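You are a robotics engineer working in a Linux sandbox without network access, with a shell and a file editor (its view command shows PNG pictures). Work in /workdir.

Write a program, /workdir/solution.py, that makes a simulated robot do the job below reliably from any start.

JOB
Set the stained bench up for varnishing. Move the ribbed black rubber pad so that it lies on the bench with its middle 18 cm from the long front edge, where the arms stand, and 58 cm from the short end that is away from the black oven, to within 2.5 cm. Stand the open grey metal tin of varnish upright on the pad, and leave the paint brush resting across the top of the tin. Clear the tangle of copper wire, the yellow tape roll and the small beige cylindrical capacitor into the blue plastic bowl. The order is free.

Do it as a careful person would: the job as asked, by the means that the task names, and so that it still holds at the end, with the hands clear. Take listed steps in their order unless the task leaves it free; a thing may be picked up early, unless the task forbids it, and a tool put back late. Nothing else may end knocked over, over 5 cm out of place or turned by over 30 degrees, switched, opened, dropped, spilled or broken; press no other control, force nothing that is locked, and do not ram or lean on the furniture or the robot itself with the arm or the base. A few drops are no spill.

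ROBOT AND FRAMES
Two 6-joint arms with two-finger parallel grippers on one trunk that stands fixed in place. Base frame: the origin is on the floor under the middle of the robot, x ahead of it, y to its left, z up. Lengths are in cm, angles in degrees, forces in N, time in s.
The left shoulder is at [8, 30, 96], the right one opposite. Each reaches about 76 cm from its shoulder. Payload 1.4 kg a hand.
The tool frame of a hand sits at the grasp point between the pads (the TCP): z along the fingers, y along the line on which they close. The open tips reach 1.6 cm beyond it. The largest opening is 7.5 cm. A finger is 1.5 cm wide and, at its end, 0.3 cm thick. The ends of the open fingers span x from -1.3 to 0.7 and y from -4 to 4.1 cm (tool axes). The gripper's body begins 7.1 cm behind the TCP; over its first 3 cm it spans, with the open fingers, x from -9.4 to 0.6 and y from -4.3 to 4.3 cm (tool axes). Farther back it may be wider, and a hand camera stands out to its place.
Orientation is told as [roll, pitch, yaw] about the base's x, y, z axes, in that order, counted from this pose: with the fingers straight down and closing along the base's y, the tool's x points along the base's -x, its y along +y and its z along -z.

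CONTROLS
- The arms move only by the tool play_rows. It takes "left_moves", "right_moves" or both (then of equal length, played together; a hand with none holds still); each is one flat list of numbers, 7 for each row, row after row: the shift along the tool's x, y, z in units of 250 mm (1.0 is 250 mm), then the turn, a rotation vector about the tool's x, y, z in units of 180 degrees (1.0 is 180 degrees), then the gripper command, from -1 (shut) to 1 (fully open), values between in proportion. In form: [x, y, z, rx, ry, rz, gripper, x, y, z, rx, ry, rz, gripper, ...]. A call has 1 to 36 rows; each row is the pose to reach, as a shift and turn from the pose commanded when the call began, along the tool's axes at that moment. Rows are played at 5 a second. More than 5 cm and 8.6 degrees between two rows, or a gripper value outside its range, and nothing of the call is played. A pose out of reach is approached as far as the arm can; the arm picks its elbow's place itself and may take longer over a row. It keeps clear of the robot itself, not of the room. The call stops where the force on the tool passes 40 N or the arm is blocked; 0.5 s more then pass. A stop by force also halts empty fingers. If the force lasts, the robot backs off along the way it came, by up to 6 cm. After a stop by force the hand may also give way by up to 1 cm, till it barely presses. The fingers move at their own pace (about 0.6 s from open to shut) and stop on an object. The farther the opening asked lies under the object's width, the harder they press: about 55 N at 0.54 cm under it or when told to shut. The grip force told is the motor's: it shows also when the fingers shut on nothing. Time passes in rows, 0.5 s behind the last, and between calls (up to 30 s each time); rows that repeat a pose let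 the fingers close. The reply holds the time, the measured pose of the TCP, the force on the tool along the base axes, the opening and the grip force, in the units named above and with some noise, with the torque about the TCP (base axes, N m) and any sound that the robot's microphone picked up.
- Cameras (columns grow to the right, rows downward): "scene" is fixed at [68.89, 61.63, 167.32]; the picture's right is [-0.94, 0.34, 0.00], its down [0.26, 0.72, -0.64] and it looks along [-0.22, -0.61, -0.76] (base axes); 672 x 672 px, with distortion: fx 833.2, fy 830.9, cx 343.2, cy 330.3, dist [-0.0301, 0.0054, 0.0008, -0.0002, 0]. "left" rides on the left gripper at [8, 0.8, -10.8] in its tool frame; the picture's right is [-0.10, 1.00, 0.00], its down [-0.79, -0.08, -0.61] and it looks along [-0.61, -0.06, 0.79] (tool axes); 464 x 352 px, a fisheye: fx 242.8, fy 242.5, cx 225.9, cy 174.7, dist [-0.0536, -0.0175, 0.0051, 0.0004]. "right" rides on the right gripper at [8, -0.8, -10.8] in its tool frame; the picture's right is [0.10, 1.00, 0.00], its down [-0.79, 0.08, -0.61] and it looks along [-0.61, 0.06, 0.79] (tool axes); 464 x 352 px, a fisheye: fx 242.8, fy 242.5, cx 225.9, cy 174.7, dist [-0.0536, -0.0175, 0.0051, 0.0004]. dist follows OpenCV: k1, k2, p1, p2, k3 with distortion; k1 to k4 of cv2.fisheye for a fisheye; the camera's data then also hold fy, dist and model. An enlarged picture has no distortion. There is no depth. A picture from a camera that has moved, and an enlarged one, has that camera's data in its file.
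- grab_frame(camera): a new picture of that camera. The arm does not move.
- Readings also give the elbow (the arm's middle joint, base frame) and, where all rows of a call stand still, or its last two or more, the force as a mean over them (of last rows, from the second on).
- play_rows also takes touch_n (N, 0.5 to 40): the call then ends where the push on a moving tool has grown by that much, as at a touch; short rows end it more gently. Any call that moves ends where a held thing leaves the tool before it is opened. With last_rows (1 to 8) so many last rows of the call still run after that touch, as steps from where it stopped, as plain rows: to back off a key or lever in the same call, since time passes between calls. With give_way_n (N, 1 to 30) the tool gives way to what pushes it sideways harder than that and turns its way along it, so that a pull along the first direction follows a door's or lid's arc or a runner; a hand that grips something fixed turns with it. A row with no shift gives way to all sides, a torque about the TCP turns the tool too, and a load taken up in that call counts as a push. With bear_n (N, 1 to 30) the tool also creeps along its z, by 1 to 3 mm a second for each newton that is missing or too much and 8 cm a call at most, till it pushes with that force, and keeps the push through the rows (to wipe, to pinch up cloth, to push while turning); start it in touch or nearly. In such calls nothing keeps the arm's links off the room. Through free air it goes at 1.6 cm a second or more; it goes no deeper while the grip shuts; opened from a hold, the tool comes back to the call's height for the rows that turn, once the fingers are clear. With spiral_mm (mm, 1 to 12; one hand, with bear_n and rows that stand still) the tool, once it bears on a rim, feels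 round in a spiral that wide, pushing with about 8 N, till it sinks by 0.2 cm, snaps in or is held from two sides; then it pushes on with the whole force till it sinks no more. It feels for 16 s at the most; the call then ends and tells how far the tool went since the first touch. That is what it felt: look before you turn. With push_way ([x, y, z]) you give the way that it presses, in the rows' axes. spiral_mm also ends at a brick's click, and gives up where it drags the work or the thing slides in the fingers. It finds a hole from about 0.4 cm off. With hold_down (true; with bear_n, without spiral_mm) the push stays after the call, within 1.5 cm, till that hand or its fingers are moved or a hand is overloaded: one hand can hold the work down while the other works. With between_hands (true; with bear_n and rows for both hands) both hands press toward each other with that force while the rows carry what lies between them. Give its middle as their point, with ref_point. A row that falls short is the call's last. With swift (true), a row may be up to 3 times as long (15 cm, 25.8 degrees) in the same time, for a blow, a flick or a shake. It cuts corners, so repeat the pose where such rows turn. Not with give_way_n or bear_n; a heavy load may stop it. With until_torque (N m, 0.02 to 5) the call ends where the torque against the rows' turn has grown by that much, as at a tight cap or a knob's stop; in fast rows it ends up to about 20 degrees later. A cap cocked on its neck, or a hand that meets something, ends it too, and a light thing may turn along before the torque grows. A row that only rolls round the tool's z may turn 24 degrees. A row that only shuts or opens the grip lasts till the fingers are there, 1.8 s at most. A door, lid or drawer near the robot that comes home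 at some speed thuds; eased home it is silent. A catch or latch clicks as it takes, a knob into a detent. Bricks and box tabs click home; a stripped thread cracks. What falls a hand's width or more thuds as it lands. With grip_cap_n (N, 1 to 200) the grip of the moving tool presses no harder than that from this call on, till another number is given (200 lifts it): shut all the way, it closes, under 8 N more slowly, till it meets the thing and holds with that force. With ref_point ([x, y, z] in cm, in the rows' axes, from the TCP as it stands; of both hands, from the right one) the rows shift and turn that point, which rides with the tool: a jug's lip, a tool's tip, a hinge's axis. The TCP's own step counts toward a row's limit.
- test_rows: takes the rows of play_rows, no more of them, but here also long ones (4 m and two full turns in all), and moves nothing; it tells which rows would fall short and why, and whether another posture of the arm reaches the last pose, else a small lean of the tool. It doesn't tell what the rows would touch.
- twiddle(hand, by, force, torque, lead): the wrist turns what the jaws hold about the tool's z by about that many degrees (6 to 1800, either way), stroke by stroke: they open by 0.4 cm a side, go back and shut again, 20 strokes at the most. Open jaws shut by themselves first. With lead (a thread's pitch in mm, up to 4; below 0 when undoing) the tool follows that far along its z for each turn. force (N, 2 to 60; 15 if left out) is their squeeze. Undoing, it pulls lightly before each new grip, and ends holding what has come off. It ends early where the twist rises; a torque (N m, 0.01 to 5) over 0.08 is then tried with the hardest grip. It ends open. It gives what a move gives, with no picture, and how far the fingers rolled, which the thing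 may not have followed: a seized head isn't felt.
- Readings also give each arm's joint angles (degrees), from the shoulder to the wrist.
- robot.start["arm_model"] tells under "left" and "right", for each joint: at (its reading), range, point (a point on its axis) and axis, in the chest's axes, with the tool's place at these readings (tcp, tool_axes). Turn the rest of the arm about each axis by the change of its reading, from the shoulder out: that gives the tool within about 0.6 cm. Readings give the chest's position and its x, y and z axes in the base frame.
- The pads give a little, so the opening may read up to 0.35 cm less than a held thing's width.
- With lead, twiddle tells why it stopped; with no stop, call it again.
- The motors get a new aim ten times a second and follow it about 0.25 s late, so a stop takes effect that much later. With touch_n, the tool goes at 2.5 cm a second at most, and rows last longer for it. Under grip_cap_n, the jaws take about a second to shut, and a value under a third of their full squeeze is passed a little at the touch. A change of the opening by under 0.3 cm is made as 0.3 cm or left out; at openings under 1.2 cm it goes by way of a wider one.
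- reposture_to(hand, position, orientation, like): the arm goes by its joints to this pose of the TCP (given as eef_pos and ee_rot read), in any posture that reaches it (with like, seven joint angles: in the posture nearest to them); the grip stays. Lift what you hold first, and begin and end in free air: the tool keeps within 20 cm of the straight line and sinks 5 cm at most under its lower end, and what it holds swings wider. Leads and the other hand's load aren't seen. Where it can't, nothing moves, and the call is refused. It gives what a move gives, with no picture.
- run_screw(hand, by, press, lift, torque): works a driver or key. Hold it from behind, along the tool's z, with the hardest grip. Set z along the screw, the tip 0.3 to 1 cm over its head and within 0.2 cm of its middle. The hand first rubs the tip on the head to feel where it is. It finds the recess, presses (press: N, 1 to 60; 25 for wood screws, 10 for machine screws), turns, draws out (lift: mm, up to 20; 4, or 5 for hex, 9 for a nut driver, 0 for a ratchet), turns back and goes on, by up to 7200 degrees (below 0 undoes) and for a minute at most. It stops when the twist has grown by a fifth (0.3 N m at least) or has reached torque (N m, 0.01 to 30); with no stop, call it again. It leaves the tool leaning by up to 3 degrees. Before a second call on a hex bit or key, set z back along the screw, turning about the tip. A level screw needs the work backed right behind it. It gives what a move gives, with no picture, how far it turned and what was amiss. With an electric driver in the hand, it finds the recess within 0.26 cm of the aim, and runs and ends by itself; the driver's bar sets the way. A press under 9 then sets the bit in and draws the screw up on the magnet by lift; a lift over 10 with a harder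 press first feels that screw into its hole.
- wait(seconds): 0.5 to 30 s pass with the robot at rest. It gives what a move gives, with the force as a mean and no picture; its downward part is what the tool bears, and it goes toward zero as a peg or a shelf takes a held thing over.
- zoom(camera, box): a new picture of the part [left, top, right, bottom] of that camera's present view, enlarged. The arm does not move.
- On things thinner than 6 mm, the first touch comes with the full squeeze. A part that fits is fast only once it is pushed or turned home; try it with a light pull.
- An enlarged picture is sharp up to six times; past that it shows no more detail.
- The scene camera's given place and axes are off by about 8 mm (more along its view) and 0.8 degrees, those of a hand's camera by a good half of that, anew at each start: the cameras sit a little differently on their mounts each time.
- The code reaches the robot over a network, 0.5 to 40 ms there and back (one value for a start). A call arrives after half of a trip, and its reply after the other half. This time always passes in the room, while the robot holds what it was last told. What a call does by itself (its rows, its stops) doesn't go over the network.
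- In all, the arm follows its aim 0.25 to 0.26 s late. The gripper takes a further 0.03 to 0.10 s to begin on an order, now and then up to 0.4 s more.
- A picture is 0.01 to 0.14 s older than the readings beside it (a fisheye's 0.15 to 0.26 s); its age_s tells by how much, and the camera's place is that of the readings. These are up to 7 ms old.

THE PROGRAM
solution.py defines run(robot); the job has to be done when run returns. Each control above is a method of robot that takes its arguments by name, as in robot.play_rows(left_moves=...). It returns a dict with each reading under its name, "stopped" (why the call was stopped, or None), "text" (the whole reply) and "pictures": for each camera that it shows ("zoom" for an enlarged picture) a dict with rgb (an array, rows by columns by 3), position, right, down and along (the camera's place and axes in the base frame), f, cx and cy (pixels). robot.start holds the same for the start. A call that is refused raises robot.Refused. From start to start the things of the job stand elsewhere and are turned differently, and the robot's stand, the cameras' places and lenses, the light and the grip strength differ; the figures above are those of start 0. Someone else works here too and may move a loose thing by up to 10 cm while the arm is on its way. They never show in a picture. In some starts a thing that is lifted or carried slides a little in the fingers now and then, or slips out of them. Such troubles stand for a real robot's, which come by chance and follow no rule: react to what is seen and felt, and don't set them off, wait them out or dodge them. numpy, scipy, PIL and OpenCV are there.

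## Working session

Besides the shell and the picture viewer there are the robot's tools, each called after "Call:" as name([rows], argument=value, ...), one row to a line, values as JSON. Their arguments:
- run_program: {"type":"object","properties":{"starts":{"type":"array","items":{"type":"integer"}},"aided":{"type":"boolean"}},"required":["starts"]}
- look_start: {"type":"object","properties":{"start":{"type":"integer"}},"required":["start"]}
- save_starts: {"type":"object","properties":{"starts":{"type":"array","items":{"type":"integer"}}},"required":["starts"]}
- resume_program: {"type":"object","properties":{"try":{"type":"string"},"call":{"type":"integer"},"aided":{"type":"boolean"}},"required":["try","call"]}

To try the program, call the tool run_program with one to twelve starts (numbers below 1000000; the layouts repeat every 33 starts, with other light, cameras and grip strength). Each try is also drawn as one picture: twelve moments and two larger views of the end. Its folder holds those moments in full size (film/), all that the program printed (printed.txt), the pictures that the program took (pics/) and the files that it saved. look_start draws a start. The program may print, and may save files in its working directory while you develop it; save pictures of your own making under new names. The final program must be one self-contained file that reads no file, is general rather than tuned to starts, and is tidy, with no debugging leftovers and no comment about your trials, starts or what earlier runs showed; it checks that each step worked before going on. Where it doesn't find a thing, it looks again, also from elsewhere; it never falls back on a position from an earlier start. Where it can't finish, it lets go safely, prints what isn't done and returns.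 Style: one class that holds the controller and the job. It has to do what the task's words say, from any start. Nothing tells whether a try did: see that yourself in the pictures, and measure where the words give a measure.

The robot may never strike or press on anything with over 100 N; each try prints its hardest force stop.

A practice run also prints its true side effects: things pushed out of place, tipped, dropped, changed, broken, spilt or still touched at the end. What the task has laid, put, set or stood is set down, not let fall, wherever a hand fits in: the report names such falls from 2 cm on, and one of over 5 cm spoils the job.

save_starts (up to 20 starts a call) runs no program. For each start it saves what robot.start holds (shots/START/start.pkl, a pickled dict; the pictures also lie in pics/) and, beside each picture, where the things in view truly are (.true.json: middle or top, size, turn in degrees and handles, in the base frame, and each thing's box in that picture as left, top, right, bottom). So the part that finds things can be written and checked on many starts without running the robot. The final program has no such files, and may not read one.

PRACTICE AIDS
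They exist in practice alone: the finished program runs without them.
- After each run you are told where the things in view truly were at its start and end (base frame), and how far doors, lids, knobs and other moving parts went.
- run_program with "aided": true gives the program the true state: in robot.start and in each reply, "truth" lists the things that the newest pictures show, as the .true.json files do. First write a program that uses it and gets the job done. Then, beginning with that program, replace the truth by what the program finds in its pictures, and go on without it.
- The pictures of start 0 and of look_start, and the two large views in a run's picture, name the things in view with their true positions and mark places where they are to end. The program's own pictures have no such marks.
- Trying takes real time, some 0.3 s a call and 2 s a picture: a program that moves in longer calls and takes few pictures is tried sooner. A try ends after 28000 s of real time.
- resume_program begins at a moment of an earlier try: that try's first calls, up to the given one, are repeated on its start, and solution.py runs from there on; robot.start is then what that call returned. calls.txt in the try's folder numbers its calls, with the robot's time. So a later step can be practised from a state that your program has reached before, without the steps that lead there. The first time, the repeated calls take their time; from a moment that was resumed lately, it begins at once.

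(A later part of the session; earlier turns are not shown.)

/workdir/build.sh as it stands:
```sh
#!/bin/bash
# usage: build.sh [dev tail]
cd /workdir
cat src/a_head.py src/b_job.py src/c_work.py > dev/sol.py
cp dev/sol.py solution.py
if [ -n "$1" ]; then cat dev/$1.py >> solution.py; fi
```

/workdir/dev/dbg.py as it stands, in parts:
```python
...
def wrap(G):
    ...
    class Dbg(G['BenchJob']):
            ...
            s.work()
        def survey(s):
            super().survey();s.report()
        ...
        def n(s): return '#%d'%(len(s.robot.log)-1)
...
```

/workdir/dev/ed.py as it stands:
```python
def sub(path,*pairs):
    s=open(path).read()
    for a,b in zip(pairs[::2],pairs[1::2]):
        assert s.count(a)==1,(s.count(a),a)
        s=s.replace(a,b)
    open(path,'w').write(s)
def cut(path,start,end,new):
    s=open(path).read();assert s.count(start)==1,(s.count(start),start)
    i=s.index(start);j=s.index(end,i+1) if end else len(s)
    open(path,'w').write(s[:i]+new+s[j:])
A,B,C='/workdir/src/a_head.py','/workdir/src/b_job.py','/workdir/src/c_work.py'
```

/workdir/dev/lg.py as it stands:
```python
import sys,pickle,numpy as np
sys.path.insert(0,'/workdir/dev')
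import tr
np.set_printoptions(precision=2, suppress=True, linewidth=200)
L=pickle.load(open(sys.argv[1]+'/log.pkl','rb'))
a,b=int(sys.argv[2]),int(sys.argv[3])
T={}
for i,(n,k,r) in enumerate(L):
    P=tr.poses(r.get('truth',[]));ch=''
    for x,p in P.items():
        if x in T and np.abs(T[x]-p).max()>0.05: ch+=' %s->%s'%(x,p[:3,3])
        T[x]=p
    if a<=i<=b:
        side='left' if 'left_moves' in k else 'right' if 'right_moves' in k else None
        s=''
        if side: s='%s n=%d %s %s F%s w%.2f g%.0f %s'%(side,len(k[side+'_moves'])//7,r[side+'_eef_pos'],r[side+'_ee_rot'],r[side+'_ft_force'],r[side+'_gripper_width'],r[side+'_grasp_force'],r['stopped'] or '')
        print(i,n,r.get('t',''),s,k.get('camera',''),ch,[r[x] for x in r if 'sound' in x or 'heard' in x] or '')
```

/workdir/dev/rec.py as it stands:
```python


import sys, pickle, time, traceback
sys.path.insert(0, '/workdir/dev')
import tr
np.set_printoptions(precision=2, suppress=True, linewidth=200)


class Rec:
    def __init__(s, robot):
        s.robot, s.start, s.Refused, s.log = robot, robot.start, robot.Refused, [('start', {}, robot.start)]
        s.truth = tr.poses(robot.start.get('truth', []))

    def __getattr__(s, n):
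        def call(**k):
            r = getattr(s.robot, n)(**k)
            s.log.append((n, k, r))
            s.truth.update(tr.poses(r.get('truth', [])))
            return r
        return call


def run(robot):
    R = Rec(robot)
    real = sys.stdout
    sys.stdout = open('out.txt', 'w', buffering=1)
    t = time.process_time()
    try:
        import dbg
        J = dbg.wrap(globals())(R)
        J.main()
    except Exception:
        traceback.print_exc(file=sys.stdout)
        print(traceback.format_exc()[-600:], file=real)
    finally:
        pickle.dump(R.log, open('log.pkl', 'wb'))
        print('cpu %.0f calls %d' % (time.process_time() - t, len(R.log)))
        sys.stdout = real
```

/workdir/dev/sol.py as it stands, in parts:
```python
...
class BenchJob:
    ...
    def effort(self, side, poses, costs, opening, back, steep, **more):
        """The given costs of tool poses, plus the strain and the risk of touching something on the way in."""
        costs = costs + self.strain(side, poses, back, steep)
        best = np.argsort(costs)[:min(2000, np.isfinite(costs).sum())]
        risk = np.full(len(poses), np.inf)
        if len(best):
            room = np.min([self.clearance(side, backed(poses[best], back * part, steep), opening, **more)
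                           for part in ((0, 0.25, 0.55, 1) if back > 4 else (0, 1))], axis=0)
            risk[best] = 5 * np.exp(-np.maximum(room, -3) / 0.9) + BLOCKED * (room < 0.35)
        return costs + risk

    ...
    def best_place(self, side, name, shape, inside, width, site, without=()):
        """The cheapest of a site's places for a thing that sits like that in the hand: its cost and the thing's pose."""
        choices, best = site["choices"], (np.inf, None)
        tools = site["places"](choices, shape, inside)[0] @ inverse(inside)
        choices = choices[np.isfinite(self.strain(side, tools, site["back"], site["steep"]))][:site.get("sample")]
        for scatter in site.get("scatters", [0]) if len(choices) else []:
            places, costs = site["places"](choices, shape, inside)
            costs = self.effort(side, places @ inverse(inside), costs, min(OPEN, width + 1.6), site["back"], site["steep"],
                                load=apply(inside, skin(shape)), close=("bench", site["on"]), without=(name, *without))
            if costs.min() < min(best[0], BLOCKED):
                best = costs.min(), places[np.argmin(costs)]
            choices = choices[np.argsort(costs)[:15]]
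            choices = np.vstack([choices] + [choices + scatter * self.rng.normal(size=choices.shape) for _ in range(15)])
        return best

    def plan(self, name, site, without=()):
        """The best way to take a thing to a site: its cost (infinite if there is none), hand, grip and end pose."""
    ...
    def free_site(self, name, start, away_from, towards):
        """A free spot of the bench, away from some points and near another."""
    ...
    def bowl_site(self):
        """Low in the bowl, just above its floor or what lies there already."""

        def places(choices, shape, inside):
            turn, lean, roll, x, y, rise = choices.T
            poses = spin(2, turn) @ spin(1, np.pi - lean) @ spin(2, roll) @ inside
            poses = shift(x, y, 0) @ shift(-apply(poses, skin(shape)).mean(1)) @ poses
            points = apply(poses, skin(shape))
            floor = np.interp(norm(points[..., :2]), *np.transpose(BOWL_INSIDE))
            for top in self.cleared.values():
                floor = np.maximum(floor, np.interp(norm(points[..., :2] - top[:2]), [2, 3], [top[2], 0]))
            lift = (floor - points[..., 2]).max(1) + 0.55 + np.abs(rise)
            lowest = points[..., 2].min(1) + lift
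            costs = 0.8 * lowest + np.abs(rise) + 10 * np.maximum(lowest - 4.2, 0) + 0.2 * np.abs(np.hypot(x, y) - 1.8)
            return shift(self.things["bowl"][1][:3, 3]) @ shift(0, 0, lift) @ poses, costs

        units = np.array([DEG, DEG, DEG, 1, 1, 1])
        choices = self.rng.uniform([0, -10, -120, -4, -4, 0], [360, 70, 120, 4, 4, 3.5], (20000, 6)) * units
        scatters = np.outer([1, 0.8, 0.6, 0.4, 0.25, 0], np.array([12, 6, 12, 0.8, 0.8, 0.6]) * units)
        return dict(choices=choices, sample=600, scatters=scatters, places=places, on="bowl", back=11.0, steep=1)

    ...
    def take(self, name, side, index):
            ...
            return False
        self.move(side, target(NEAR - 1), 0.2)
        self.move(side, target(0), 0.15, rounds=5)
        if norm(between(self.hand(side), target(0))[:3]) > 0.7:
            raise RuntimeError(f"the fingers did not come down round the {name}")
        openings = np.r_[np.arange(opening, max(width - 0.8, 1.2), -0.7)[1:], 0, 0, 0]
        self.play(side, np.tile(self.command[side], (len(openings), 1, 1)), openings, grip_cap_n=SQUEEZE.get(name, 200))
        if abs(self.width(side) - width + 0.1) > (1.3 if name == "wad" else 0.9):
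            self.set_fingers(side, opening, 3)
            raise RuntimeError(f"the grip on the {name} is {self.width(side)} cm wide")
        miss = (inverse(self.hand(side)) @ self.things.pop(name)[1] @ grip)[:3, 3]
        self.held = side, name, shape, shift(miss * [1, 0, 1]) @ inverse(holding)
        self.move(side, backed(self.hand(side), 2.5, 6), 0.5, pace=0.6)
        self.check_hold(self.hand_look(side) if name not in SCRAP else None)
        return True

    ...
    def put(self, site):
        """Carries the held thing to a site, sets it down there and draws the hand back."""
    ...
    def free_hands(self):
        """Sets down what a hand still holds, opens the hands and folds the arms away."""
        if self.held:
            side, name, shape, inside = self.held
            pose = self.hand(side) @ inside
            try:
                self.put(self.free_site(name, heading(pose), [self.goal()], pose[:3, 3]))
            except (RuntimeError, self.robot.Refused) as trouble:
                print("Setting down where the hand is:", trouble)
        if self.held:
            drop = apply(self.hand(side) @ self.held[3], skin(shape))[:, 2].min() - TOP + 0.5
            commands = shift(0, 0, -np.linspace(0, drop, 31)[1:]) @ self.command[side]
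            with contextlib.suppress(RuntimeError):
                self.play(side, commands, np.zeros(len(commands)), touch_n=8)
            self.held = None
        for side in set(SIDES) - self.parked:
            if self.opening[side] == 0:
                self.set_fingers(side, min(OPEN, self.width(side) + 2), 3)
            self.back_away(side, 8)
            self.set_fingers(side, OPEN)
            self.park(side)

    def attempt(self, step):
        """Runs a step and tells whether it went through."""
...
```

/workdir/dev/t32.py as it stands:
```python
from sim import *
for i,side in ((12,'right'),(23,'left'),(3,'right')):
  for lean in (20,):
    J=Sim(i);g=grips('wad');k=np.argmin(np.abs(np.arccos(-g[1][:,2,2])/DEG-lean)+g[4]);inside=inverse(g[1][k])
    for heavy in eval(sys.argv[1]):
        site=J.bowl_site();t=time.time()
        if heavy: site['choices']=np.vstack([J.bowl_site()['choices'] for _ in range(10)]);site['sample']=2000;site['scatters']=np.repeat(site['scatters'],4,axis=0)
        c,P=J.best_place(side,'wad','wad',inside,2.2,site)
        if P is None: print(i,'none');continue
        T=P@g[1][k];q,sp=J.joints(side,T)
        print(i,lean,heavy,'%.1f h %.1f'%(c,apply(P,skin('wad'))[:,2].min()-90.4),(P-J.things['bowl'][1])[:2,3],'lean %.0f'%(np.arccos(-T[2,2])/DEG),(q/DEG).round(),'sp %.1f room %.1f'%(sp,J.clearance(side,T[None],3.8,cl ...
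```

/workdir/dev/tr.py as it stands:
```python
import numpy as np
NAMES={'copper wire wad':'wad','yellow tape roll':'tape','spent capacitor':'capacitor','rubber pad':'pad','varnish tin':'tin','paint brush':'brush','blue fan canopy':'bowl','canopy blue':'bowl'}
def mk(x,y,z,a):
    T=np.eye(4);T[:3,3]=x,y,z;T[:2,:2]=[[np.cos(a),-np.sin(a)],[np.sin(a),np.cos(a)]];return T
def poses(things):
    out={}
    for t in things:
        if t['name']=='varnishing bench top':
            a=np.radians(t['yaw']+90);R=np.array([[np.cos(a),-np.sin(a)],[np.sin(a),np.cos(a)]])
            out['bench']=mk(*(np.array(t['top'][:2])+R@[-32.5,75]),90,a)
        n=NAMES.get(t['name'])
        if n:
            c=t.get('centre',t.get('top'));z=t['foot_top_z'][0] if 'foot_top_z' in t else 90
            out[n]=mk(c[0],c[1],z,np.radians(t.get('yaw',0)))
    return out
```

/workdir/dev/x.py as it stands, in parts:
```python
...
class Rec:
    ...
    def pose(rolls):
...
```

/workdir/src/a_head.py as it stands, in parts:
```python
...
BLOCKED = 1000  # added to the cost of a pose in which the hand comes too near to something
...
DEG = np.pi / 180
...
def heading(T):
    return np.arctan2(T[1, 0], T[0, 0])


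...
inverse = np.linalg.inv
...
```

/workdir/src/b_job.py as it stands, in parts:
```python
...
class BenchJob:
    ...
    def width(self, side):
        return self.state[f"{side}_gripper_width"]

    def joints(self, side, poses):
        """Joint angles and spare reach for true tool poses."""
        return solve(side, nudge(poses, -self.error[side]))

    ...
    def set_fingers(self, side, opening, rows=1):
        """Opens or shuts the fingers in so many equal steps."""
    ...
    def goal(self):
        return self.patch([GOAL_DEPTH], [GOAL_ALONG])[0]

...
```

```bash
cd /workdir && python - <<'E'
import sys;sys.path.insert(0,'dev')
from ed import *
sub(C,"risk[best] = 5 * np.exp(-np.maximum(room, -3) / 0.9) + BLOCKED * (room < 0.35)","risk[best] = 5 * np.exp(-np.maximum(room, 0) / 0.9) + BLOCKED * (room < 0.35) * (1.05 - 0.1 * room)",
"""        choices = self.rng.uniform([0, -10, -120, -4, -4, 0], [360, 70, 120, 4, 4, 3.5], (20000, 6)) * units
        scatters = np.outer([1, 0.8, 0.6, 0.4, 0.25, 0], np.array([12, 6, 12, 0.8, 0.8, 0.6]) * units)
""","""        choices = self.rng.uniform([-110, -10, -120, -4, -4, 0], [110, 70, 120, 4, 4, 5], (40000, 6)) * units
        choices[::2, 2] *= 0.25
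        scatters = np.outer(np.r_[0.8 ** np.arange(10), 0], np.array([12, 6, 12, 1, 1, 0.7]) * units)
""","""            choices = choices[np.argsort(costs)[:15]]
            choices = np.vstack([choices] + [choices + scatter * self.rng.normal(size=choices.shape) for _ in range(15)])
""","""            choices = choices[np.argsort(costs)[:15]]
            mates = self.rng.integers(len(choices), size=(3, 200))
            offspring = choices[mates[0]] + 0.6 * (choices[mates[1]] - choices[mates[2]])
            choices = np.vstack([choices, offspring + 0.6 * scatter * self.rng.normal(size=offspring.shape)])
""")
E
./build.sh rec; python dev/t32.py "(0,0,0,0,0)"
```

```text
12 20 0 11.9 h 3.8 [1.7 0. ] lean 60 [ 9. 61. 36. 22.  1.  1.] sp 0.9 room 0.6 0.9s
12 20 0 11.9 h 3.5 [0.4 1.1] lean 56 [10. 61. 33. 28.  1.  8.] sp 0.7 room 0.4 0.9s
12 20 0 11.9 h 3.8 [1.6 0. ] lean 59 [ 9. 62. 32. 24. -1.  1.] sp 0.7 room 0.7 0.8s
12 20 0 11.9 h 3.8 [1.7 0.2] lean 59 [ 8. 62. 33. 24. -2. -1.] sp 0.7 room 0.7 0.9s
12 20 0 11.9 h 3.8 [1.6 0.5] lean 59 [ 9. 62. 34. 23. -1.  1.] sp 0.8 room 0.7 0.9s
23 20 0 15.6 h 4.0 [ 0.6 -0.9] lean 60 [ 2. 62. 34. 22.  3. -1.] sp 0.8 room 0.4 1.0s
23 20 0 16.4 h 4.1 [ 1.  -0.6] lean 62 [  0.  61.  37.  18.  -5. -11.] sp 1.1 room 0.4 0.9s
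23 20 0 16.3 h 4.1 [-0.1 -0.1] lean 59 [ 1. 60. 36. 22. -2. -5.] sp 1.0 room 0.4 1.1s
23 20 0 18.1 h 4.3 [1.  1.1] lean 61 [ 2. 63. 32. 21. -1.  2.] sp 0.6 room 0.6 1.1s
23 20 0 18.5 h 4.3 [ 1.4 -0.5] lean 63 [ 4. 64. 32. 19. 14.  6.] sp 0.6 room 0.5 1.0s
3 20 0 10.3 h 3.1 [1.4 0.3] lean 54 [ 3. 60. 35. 30. -2.  0.] sp 0.9 room 0.7 0.9s
3 20 0 10.3 h 3.3 [1.4 0. ] lean 54 [ 3. 59. 36. 29. -2. -0.] sp 1.0 room 0.8 1.0s
3 20 0 10.4 h 3.5 [1.7 0.4] lean 54 [ 2. 61. 33. 30. -4. -2.] sp 0.7 room 0.9 1.0s
3 20 0 10.3 h 3.4 [ 1.5 -0. ] lean 54 [ 3. 60. 34. 31. -0.  1.] sp 0.8 room 0.9 1.0s
3 20 0 10.3 h 3.4 [1.7 0.2] lean 54 [ 3. 61. 32. 31. -1.  0.] sp 0.7 room 0.9 1.0s
```

```bash
cd /workdir && python - <<'E'
import sys;sys.path.insert(0,'dev')
from ed import *
sub(C,"""        except (RuntimeError, self.robot.Refused) as trouble:
            print("Setback:", trouble)
""","""        except Exception as trouble:
            print("Setback:", trouble)
""","""            try:
                self.put(self.free_site(name, heading(pose), [self.goal()], pose[:3, 3]))
            except (RuntimeError, self.robot.Refused) as trouble:
                print("Setting down where the hand is:", trouble)
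""","""            self.attempt(lambda: self.put(self.free_site(name, heading(pose), [self.goal()], pose[:3, 3])))
""","""            self.set_fingers(side, opening, 3)
            raise RuntimeError(f"the grip on the {name} is {self.width(side)} cm wide")
""","""            self.set_fingers(side, opening, 3)
            raise RuntimeError(f"the fingers did not get the {name}")
""")
sub('dev/dbg.py',"        def survey(s):","""        def attempt(s,step):
            def f():
                try: step()
                except RuntimeError: print(s.n(),end=' ');raise
                except Exception:
                    import traceback,sys;traceback.print_exc(file=sys.stdout);raise
            return super().attempt(f)
        def best_stroke(s,*a):
            r=super().best_stroke(*a)
            print(s.n(),'STROKE',a,'%.1f'%r[0],r[1] and ((inverse(s.things['pad'][1])@r[2]@[0,0,1.6,1])[:2],'lean %.0f spare %.1f'%(np.arccos(-r[2][2,2])/DEG,s.joints(r[1],r[2])[1])));return r
        def survey(s):""")
sub('dev/rec.py',"        sys.stdout = real\n","""        sys.stdout = real
        lines = [l[:110] for l in open('out.txt') if 'Setback' in l or 'Not done' in l or 'is set up' in l or l.startswith('cpu') or 'Error' in l]
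        print(''.join(lines if len(lines) < 9 else lines[:5] + ['...\\n'] + lines[-3:]))
""")
E
./build.sh rec
```

```text
(no output)
```

Call:
run_program(starts=[7,12,23,30,5,14], aided=true)

```text
start 7: the program ran to its end; ended at 602 s after 408 calls; force stops 0; side effects: none; picture: runs/021_start7/film.png
truly, at the start (base frame, cm): copper wire wad middle [41.5, -40.6, 90.5], turned 77.0 degrees; canopy blue top [58.9, -40.6, 90.4], turned 156.0 degrees; yellow tape roll middle [44.9, -15.9, 90.9], turned 90.0 degrees; spent capacitor middle [55.5, -14.9, 92.7], turned -138.0 degrees; rubber pad middle [79.0, -20.3, 90.7], turned 180.0 degrees; varnishing bench top top [67.3, -30.0, 90.0], turned -90.0 degrees; varnish tin middle [73.5, 3.4, 93.7], turned 104.0 degrees; paint brush middle [45.5, 13.7, 90.8], turned -152.0 degrees; cotton rag middle [51.7, 30.2, 90.1], its own corners [[63.0, 21.3, 90.1], [60.8, 40.9, 90.1], [41.1, 38.8, 90.1], [43.3, 19.2, 90.1]], 100% lying open; right varnishing bench drawer middle [54.6, -62.9, 77.8], slid to 0.0 (shut 0.0, open 41.5); blue fan canopy middle [58.9, -40.6, 94.0], turned 156.0 degrees; left varnishing bench drawer middle [54.6, 2.9, 77.8], slid to 0.0 (shut 0.0, open 41.5); drying oven door middle [53.8, -72.1, 114.4], turned to -0.0 degrees (shut 0.0, open 88.0)
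truly, at the end (base frame, cm): copper wire wad middle [62.1, -42.0, 90.9], turned -62.0 degrees; yellow tape roll middle [60.0, -41.6, 92.0], turned 105.0 degrees; spent capacitor middle [59.3, -37.5, 93.1], turned -173.0 degrees; rubber pad middle [53.0, -13.3, 90.7], turned 161.0 degrees; varnishing bench top top [67.3, -30.0, 90.0], turned -90.0 degrees; varnish tin middle [53.3, -13.1, 95.1], turned 78.0 degrees; paint brush middle [55.0, -12.2, 99.6], turned -152.0 degrees
truly, parts that move: right varnishing bench drawer slides from 0 (shut) to 415 (open) mm: 0 at the start, 0 to 0 on the way, 0 at the end; left varnishing bench drawer slides from 0 (shut) to 415 (open) mm: 0 at the start, 0 to 0 on the way, 0 at the end; drying oven door turns from 0 (shut) to 88 (open) degrees: -0 at the start, -0 to -0 on the way, -0 at the end
#183 Setback: the tin is not where it was
#204 Setback: the tin is not where it was
#221 Setback: the tin is not where it was
#264 Setback: the pad has been moved
#278 Setback: the tin is not where it was set down
The bench is set up for varnishing.
cpu 116 calls 409

start 12: the program ran to its end; ended at 708 s after 483 calls; force stops 0; side effects: none; picture: runs/021_start12/film.png
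truly, at the start (base frame, cm): copper wire wad middle [46.1, -0.8, 90.5], turned 84.0 degrees; canopy blue top [74.3, -19.4, 90.4], turned -95.0 degrees; yellow tape roll middle [54.2, 5.5, 90.9], turned 101.0 degrees; spent capacitor middle [43.9, 4.0, 92.7], turned -5.0 degrees; rubber pad middle [79.8, 14.0, 90.7], turned 180.0 degrees; varnishing bench top top [72.3, -10.0, 90.0], turned -90.0 degrees; varnish tin middle [60.2, 23.5, 93.7], turned 17.0 degrees; paint brush middle [67.1, 35.6, 90.8], turned 10.0 degrees; left varnishing bench drawer middle [59.6, 22.9, 77.8], slid to 0.0 (shut 0.0, open 41.5); cotton rag middle [56.7, 50.2, 90.1], its own corners [[68.0, 41.3, 90.1], [65.8, 60.9, 90.1], [46.1, 58.8, 90.1], [48.3, 39.2, 90.1]], 100% lying open; right varnishing bench drawer middle [59.6, -42.9, 77.8], slid to 0.0 (shut 0.0, open 41.5); drying oven door middle [58.8, -52.1, 114.4], turned to -0.0 degrees (shut 0.0, open 88.0)
truly, at the end (base frame, cm): canopy blue top [73.0, -19.1, 90.4], turned -100.0 degrees; yellow tape roll middle [70.5, -19.6, 92.3], turned 56.0 degrees; spent capacitor middle [74.9, -17.5, 92.5], turned -60.0 degrees; rubber pad middle [58.0, 6.9, 90.7], turned 174.0 degrees; varnish tin middle [57.8, 6.2, 95.1], turned 19.0 degrees; paint brush middle [55.4, 3.2, 99.7], turned -31.0 degrees
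truly, parts that move: left varnishing bench drawer slides from 0 (shut) to 415 (open) mm: 0 at the start, 0 to 0 on the way, 0 at the end; right varnishing bench drawer slides from 0 (shut) to 415 (open) mm: 0 at the start, 0 to 0 on the way, 0 at the end; drying oven door turns from 0 (shut) to 88 (open) degrees: -0 at the start, -0 to -0 on the way, -0 at the end
#342 Setback: the wad is not where it was
#376 Setback: the fingers did not get the brush
#389 Setback: no hand can take the wad to its place
#414 Setback: the fingers did not get the brush
#427 Setback: no hand can take the wad to its place
...
Not done: the tin is not in its place.
Not done: the brush is not in its place.
cpu 156 calls 484

start 23: the program ran to its end; ended at 376 s after 232 calls; force stops 0; side effects: none; picture: runs/021_start23/film.png
truly, at the start (base frame, cm): copper wire wad middle [55.5, 21.4, 90.5], turned 64.0 degrees; canopy blue top [76.2, 32.7, 90.4], turned -97.0 degrees; yellow tape roll middle [52.7, 35.6, 90.9], turned 102.0 degrees; spent capacitor middle [34.7, 32.0, 92.7], turned -59.0 degrees; rubber pad middle [60.8, 56.7, 90.7], turned -135.0 degrees; varnishing bench top top [72.3, 37.0, 90.0], turned -45.0 degrees; varnish tin middle [51.2, 65.2, 93.7], turned -48.0 degrees; paint brush middle [24.2, 57.0, 90.8], turned -22.0 degrees; cotton rag middle [18.8, 68.5, 90.1], its own corners [[33.0, 70.2, 90.1], [17.6, 82.5, 90.1], [5.2, 67.1, 90.1], [20.6, 54.8, 90.1]], 100% lying open; left varnishing bench drawer middle [40.1, 51.3, 77.8], slid to 0.0 (shut 0.0, open 41.5)
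truly, at the end (base frame, cm): copper wire wad middle [73.5, 35.6, 90.9], turned -155.0 degrees; canopy blue top [74.9, 32.1, 90.4], turned -96.0 degrees; yellow tape roll middle [77.6, 34.6, 92.2], turned 112.0 degrees; spent capacitor middle [73.5, 31.0, 91.8], turned -96.0 degrees; rubber pad middle [51.1, 38.3, 90.7], turned -135.0 degrees; varnishing bench top top [72.3, 37.0, 90.0], turned -45.0 degrees; varnish tin middle [51.1, 38.4, 95.1], turned -44.0 degrees; paint brush middle [49.4, 38.7, 99.6], turned -8.0 degrees; cotton rag middle [18.8, 68.5, 90.1], its own corners [[33.0, 70.2, 90.1], [17.6, 82.5, 90.1], [5.2, 67.1, 90.1], [20.6, 54.8, 90.1]], 100% lying open
truly, parts that move: left varnishing bench drawer slides from 0 (shut) to 415 (open) mm: 0 at the start, 0 to 0 on the way, 0 at the end; right varnishing bench drawer slides from 0 (shut) to 415 (open) mm: 0 at the start, 0 to 0 on the way, 0 at the end; drying oven door turns from 0 (shut) to 88 (open) degrees: -0 at the start, -0 to -0 on the way, -0 at the end
The bench is set up for varnishing.
cpu 92 calls 233

start 30: the program ran to its end; ended at 518 s after 264 calls; force stops 0; side effects: none; picture: runs/021_start30/film.png
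truly, at the start (base frame, cm): copper wire wad middle [51.8, 4.7, 90.5], turned 110.0 degrees; canopy blue top [62.1, -11.2, 90.4], turned -171.0 degrees; yellow tape roll middle [37.8, 10.1, 90.9], turned 38.0 degrees; spent capacitor middle [38.0, 16.4, 92.7], turned 16.0 degrees; rubber pad middle [81.1, 10.3, 90.7], turned 180.0 degrees; varnishing bench top top [67.3, -5.0, 90.0], turned -90.0 degrees; varnish tin middle [57.3, 22.0, 93.7], turned -71.0 degrees; paint brush middle [57.1, 44.5, 90.9], turned -125.0 degrees; left varnishing bench drawer middle [54.6, 27.9, 77.8], slid to 0.0 (shut 0.0, open 41.5); right varnishing bench drawer middle [54.6, -37.9, 77.8], slid to 0.0 (shut 0.0, open 41.5); cotton rag middle [51.7, 55.2, 90.1], its own corners [[63.0, 46.3, 90.1], [60.8, 65.9, 90.1], [41.1, 63.8, 90.1], [43.3, 44.2, 90.1]], 100% lying open; blue fan canopy middle [62.1, -11.2, 94.0], turned -171.0 degrees; drying oven door middle [53.8, -47.1, 114.4], turned to -0.0 degrees (shut 0.0, open 88.0)
truly, at the end (base frame, cm): copper wire wad middle [64.2, -10.2, 90.9], turned 117.0 degrees; canopy blue top [62.1, -11.2, 90.4], turned -171.0 degrees; yellow tape roll middle [65.5, -10.2, 92.1], turned 0.0 degrees; spent capacitor middle [61.5, -8.9, 93.1], turned -9.0 degrees; rubber pad middle [82.1, 17.0, 90.7], turned 179.0 degrees; varnishing bench top top [67.3, -5.0, 90.0], turned -90.0 degrees; varnish tin middle [59.3, 30.7, 93.7], turned -68.0 degrees; paint brush middle [57.1, 44.5, 90.9], turned -125.0 degrees
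truly, parts that move: left varnishing bench drawer slides from 0 (shut) to 415 (open) mm: 0 at the start, 0 to 0 on the way, 0 at the end; right varnishing bench drawer slides from 0 (shut) to 415 (open) mm: 0 at the start, 0 to 0 on the way, 0 at the end; drying oven door turns from 0 (shut) to 88 (open) degrees: -0 at the start, -0 to -0 on the way, -0 at the end; drying oven timer dial turns from 0 (shut) to 270 (open) degrees: 0 at the start, 0 to 0 on the way, 0 at the end
#164 Setback: the pad is out of reach
#188 Setback: the pad is out of reach
#212 Setback: the pad is out of reach
#236 Setback: the pad is out of reach
Not done: the pad is not in its place.
Not done: the tin is not in its place.
Not done: the brush is not in its place.
cpu 103 calls 265

start 5: the program ran to its end; ended at 571 s after 301 calls; force stops 0; side effects: none; picture: runs/021_start5/film.png
truly, at the start (base frame, cm): copper wire wad middle [42.2, 1.3, 90.5], turned -133.0 degrees; yellow tape roll middle [37.2, 10.0, 90.9], turned 4.0 degrees; spent capacitor middle [31.7, 22.8, 92.7], turned -49.0 degrees; rubber pad middle [54.6, 13.2, 90.7], turned 180.0 degrees; varnishing bench top top [62.3, 0.0, 90.0], turned -90.0 degrees; varnish tin middle [70.0, 25.2, 93.7], turned 22.0 degrees; paint brush middle [53.9, 45.4, 90.9], turned -40.0 degrees; drying oven door middle [48.8, -42.1, 114.4], turned to -0.0 degrees (shut 0.0, open 88.0); left varnishing bench drawer middle [49.6, 32.9, 77.8], slid to 0.0 (shut 0.0, open 41.5); drying oven timer dial middle [47.3, -69.1, 106.6], turned to 0.0 degrees (shut 0.0, open 270.0); cotton rag middle [46.7, 60.2, 90.1], its own corners [[58.0, 51.3, 90.1], [55.8, 70.9, 90.1], [36.1, 68.8, 90.1], [38.3, 49.2,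 90.1]], 100% lying open; right varnishing bench drawer middle [49.6, -32.9, 77.8], slid to 0.0 (shut 0.0, open 41.5)
truly, at the end (base frame, cm): spent capacitor middle [57.1, -3.9, 91.8], turned -130.0 degrees; rubber pad middle [48.1, 16.2, 90.7], turned 180.0 degrees; varnishing bench top top [62.3, 0.0, 90.0], turned -90.0 degrees; varnish tin middle [48.3, 16.5, 95.1], turned 23.0 degrees; paint brush middle [47.4, 17.5, 99.6], turned -45.0 degrees; drying oven door middle [48.8, -42.1, 114.4], turned to -0.0 degrees (shut 0.0, open 88.0)
truly, parts that move: drying oven door turns from 0 (shut) to 88 (open) degrees: -0 at the start, -0 to -0 on the way, -0 at the end; left varnishing bench drawer slides from 0 (shut) to 415 (open) mm: 0 at the start, 0 to 0 on the way, 0 at the end; drying oven timer dial turns from 0 (shut) to 270 (open) degrees: 0 at the start, 0 to 0 on the way, 0 at the end; right varnishing bench drawer slides from 0 (shut) to 415 (open) mm: 0 at the start, 0 to 0 on the way, 0 at the end; drying oven temperature dial turns from 0 (shut) to 270 (open) degrees: -0 at the start, -0 to -0 on the way, -0 at the end
#53 Setback: the fingers did not come down round the wad
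#81 Setback: the fingers did not come down round the wad
The bench is set up for varnishing.
cpu 214 calls 302

start 14: the program ran to its end; ended at 417 s after 282 calls; force stops 0; side effects: none; picture: runs/021_start14/film.png
truly, at the start (base frame, cm): copper wire wad middle [43.7, -2.5, 90.5], turned -108.0 degrees; canopy blue top [64.7, 4.2, 90.4], turned 179.0 degrees; yellow tape roll middle [42.4, 13.5, 90.9], turned -131.0 degrees; spent capacitor middle [48.7, 23.5, 92.7], turned -146.0 degrees; rubber pad middle [72.9, 18.7, 90.7], turned 180.0 degrees; varnishing bench top top [62.3, 0.0, 90.0], turned -90.0 degrees; varnish tin middle [59.0, 29.0, 93.7], turned -72.0 degrees; paint brush middle [59.7, 49.1, 90.8], turned -88.0 degrees; drying oven door middle [48.8, -42.1, 114.4], turned to -0.0 degrees (shut 0.0, open 88.0); left varnishing bench drawer middle [49.6, 32.9, 77.8], slid to 0.0 (shut 0.0, open 41.5); drying oven timer dial middle [47.3, -69.1, 106.6], turned to 0.0 degrees (shut 0.0, open 270.0); cotton rag middle [46.7, 60.2, 90.1], its own corners [[58.0, 51.3, 90.1], [55.8, 70.9, 90.1], [36.1, 68.8, 90.1], [38.3, 49.2, 90.1]], 100% lying open; drying oven temperature dial middle [47.3, -69.1, 124.0], turned to -0.0 degrees (shut 0.0, open 270.0); right varnishing bench drawer middle [49.6, -32.9, 77.8], slid to 0.0 (shut 0.0, open 41.5); blue fan canopy middle [64.7, 4.2, 94.0], turned 179.0 degrees
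truly, at the end (base frame, cm): copper wire wad middle [65.3, 3.7, 90.9], turned -52.0 degrees; canopy blue top [64.8, 4.3, 90.4], turned 180.0 degrees; yellow tape roll middle [65.2, 2.4, 92.0], turned -129.0 degrees; spent capacitor middle [65.2, 6.6, 91.8], turned -77.0 degrees; rubber pad middle [47.4, 16.9, 90.7], turned 179.0 degrees; varnishing bench top top [62.3, 0.0, 90.0], turned -90.0 degrees; varnish tin middle [47.4, 16.8, 95.1], turned -71.0 degrees; paint brush middle [64.0, 49.1, 90.8], turned -81.0 degrees
truly, parts that move: drying oven door turns from 0 (shut) to 88 (open) degrees: -0 at the start, -0 to -0 on the way, -0 at the end; left varnishing bench drawer slides from 0 (shut) to 415 (open) mm: 0 at the start, 0 to 0 on the way, 0 at the end; drying oven timer dial turns from 0 (shut) to 270 (open) degrees: 0 at the start, 0 to 0 on the way, 0 at the end; drying oven temperature dial turns from 0 (shut) to 270 (open) degrees: -0 at the start, -0 to -0 on the way, -0 at the end; right varnishing bench drawer slides from 0 (shut) to 415 (open) mm: 0 at the start, 0 to 0 on the way, 0 at the end
#217 Setback: the fingers did not get the brush
#238 Setback: no hand can take the brush to its place
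#252 Setback: no hand can take the brush to its place
#262 Setback: no hand can take the brush to its place
#272 Setback: no hand can take the brush to its place
Not done: the brush is not in its place.
cpu 120 calls 283
```

```bash
cd /workdir; awk '/PLAN brush/{f=1} f' runs/021_start14/out.txt | cut -c1-180 | head -32; python dev/lg.py runs/021_start14 200 218 | cut -c1-170
```

```text
#204 PLAN brush tin () 4.7 left at [ 3.84 -0.28  2.66] lean 44 q [  9.  50.  53.  50. -39. -62.] spare 3.0 0.1s
#208 look left cam [ 56.  30. 101.] 100/104  err [ 0.74 -0.75  0.57] [-1.58 -4.43  2.96]
#208 track brush 0.23 0.19 terr [ 0.53 -0.04  0.  ]
     settle [-0.08  0.14 -0.53] -> [ 0.04 -0.09 -0.02] 0.2 deg 1 trim [-0.07  0.13 -0.18] F [-12.5, -1.4, -3.1] w 7.47
#212 look left cam [56. 31. 98.] 87/101  err [ 0.77 -0.7   0.46] [-1.2  -4.52  3.09]
#212 track brush 0.24 0.13 terr [0.52 0.15 0.  ]
     settle [-0.01 -0.1  -0.33] -> [-0.02 -0.09  0.02] 0.2 deg 1 trim [-0.08  0.04 -0.47] F [2.0, 0.1, 2.6] w 7.47
     settle [ 0.    0.05 -0.13] -> [ 0.    0.05 -0.13] 0.1 deg 0 trim [-0.08  0.04 -0.47] F [-0.7, -0.3, 0.6] w 7.47
#217 Setback: the fingers did not get the brush
#220 INSPECT
#233 look left cam [ 55.   6. 118.] 0/0 NOT REGISTERED err [ 0.77 -0.7   0.46] [-1.2  -4.52  3.09]
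#238 look right cam [ 51.  -2. 116.] 35/36  err [-0.72  0.11  1.32] [-1.56 -3.17  0.45]
#238 in bowl {'capacitor', 'tape', 'wad'}
goal err [ 0.33 -0.62  0.  ] length 94.5
   bowl [ 0.48 -1.22  0.  ] 
   tape cleared
   tin [ 0.44 -0.64  0.  ] 
   pad [ 0.38 -0.77  0.  ] 178
   brush [0.44 0.06 0.  ] 360
   wad cleared
   capacitor cleared
#238 PLAN brush tin ()  0.0s
#238 PLAN brush bench ()  0.0s
#238 PLAN brush bench ()  0.0s
#238 PLAN brush bench ()  0.0s
#238 Setback: no hand can take the brush to its place
#242 INSPECT
goal err [ 0.33 -0.62  0.  ] length 94.5
   bowl [ 0.47 -1.26  0.  ] 
   tape cleared
   tin [ 0.45 -0.75  0.  ] 
   pad [ 0.49 -0.58  0.  ] 180
200 play_rows 339.7 left n=1 [46.57, 21.26, 97.66] [3.3, -34.7, 4.2] F[4.0, -0.9, 3.0] w0.43 g56    
201 play_rows 341.5 left n=4 [47.03, 21.17, 97.61] [2.6, -35.9, 4.6] F[2.0, -1.0, 1.2] w3.01 g0    tin->[47.4 16.8 91.4] 
202 play_rows 344.0 left n=10 [45.39, 20.81, 103.7] [2.0, -36.9, 4.8] F[0.3, 0.6, -2.7] w3.01 g0    
203 wait 345.0    
204 grab_frame   left  
205 play_rows 348.9 left n=14 [59.15, 43.12, 99.22] [-11.2, -44.6, 84.2] F[-0.6, -1.2, 0.0] w3.01 g0    
206 play_rows 350.3 left n=2 [59.19, 43.2, 99.15] [-11.4, -44.7, 84.9] F[-6.8, -0.2, -3.1] w7.47 g0    
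207 wait 351.3    
208 grab_frame   left  
209 play_rows 353.7 left n=8 [59.04, 44.58, 95.86] [-7.9, -44.0, 83.9] F[-4.8, -1.2, -1.9] w7.47 g0    
210 play_rows 354.6 left n=1 [58.92, 44.81, 95.35] [-7.2, -43.6, 83.5] F[-12.5, -1.4, -3.1] w7.47 g0    
211 wait 355.6    
212 grab_frame   left  
213 play_rows 356.6 left n=1 [59.03, 45.33, 94.85] [-7.4, -43.1, 83.2] F[3.8, -0.2, 0.8] w7.47 g0    
214 play_rows 357.3 left n=1 [59.04, 45.32, 94.5] [-7.2, -43.0, 83.1] F[2.0, 0.1, 2.6] w7.47 g0    
215 play_rows 359.3 left n=7 [59.32, 46.07, 92.33] [-7.3, -43.0, 83.2] F[-0.7, -0.3, 0.6] w7.47 g0    
216 play_rows 362.1 left n=7 [59.74, 46.38, 92.71] [-9.2, -44.1, 84.7] F[2.9, -0.4, 3.0] w0.00 g43    brush->[62.7 49.2 89.9] 
217 play_rows 363.6 left n=4 [59.29, 46.23, 92.28] [-7.5, -43.3, 83.4] F[-5.7, -1.6, 0.1] w7.50 g0    brush->[64.  49.1 90. ] 
218 play_rows 366.4 left n=11 [57.81, 42.25, 98.06] [-6.6, -42.6, 82.7] F[-4.8, 0.5, -3.7] w7.50 g0    
```

```bash
cd /workdir && grep -v settle runs/021_start30/out.txt | awk '/STROKE/{f=1} f' | cut -c1-170 | head -36; python dev/lg.py runs/021_start30 0 270 | grep -E "pad->" | cut -c1-170
```

```text
#127 STROKE () inf None
#127 STROKE ({'brush', 'tin'},) 16.4 (array([ 5.27, -2.58]), 'lean 62 spare 1.6')
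#127 PLAN tin bench () 3.3 left at [-1.6   4.05  7.08] lean 39 q [ -7.  37.  64.  50. -18. -21.] spare 4.9 0.7s
#132 look left cam [ 43.  22. 107.] 60/64  err [-0.14 -0.41  1.31] [ 0.61 -7.25 -0.24]
#132 track tin 0.13 0.25 terr [0.33 0.12 0.  ]
#135 look left cam [ 43.  22. 104.] 64/67  err [-0.08 -0.56  1.34] [ 0.7  -7.26 -0.5 ]
#135 track tin 0.05 0.25 terr [0.39 0.11 0.  ]
#146 look left cam [ 44.  22. 103.] 67/71  err [-0.1  -0.32  1.35] [ 0.82 -7.11 -0.31]
#146 fit_held 0 [0. 0. 0.] [0. 0. 0.]
#146 place 2.4 [59.41 30.66 93.65] lean 39 tilt 0 low 90.0 room 4.2
#149 look left cam [ 45.  31. 104.] 58/58  err [-0.07 -0.15  1.34] [ 1.95 -6.95 -0.47]
#150 fit_held 0 [0. 0. 0.] [0. 0. 0.]
#160 look left cam [ 44.  30. 105.] 65/67  err [0.02 0.12 1.45] [ 1.88 -6.95 -0.2 ]
#160 track tin 0.20 0.25 terr [0.41 0.04 0.  ]
#160 PLAN pad bench ()  0.0s
#160 PLAN pad bench ('tin',)  0.0s
#160 PLAN pad bench ()  0.0s
#160 PLAN pad bench ()  0.0s
#160 PLAN pad bench ()  0.0s
#160 STROKE () 14.2 (array([ 5.03, -2.52]), 'lean 60 spare 1.5')
#164 look left cam [ 62.   6. 102.] 98/102  err [-2.06 -0.23  2.22] [-0.02 -6.43  0.53]
#164 track pad 0.19 0.29 terr [ 0.46 -0.    0.  ]
#164 STROKE () inf None
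#164 STROKE ({'brush', 'tin'},) inf None
#164 Setback: the pad is out of reach
#168 INSPECT
#178 search bowl 0.13 bowl [ 62.48 -10.94  90.  ] 0.3s
#182 look right cam [ 54.  -8. 122.] 94/96  err [ 0.5  -0.02 -0.73] [-3.78  2.26  1.68]
#188 look left cam [ 52.  -1. 118.] 43/43  err [-2.71 -0.68  2.18] [-4.4  -5.29 -0.07]
#188 in bowl {'capacitor', 'tape'}
#188 search wad -0.17 wad [75.88 45.5  90.  ] 0.6s
goal err [ 0.51 -0.3   0.  ] length 94.5
   bowl [0.38 0.26 0.  ] 
   tape cleared
   tin [ 0.31 -0.04  0.  ] 
   pad [0.16 0.02 0.  ] 1
165 play_rows 313.0 left n=4 [74.56, 13.36, 94.78] [-53.9, 2.5, 85.9] F[-1.7, 0.6, 1.0] w2.01 g0    pad->[82.1 17.  90. ] 
```

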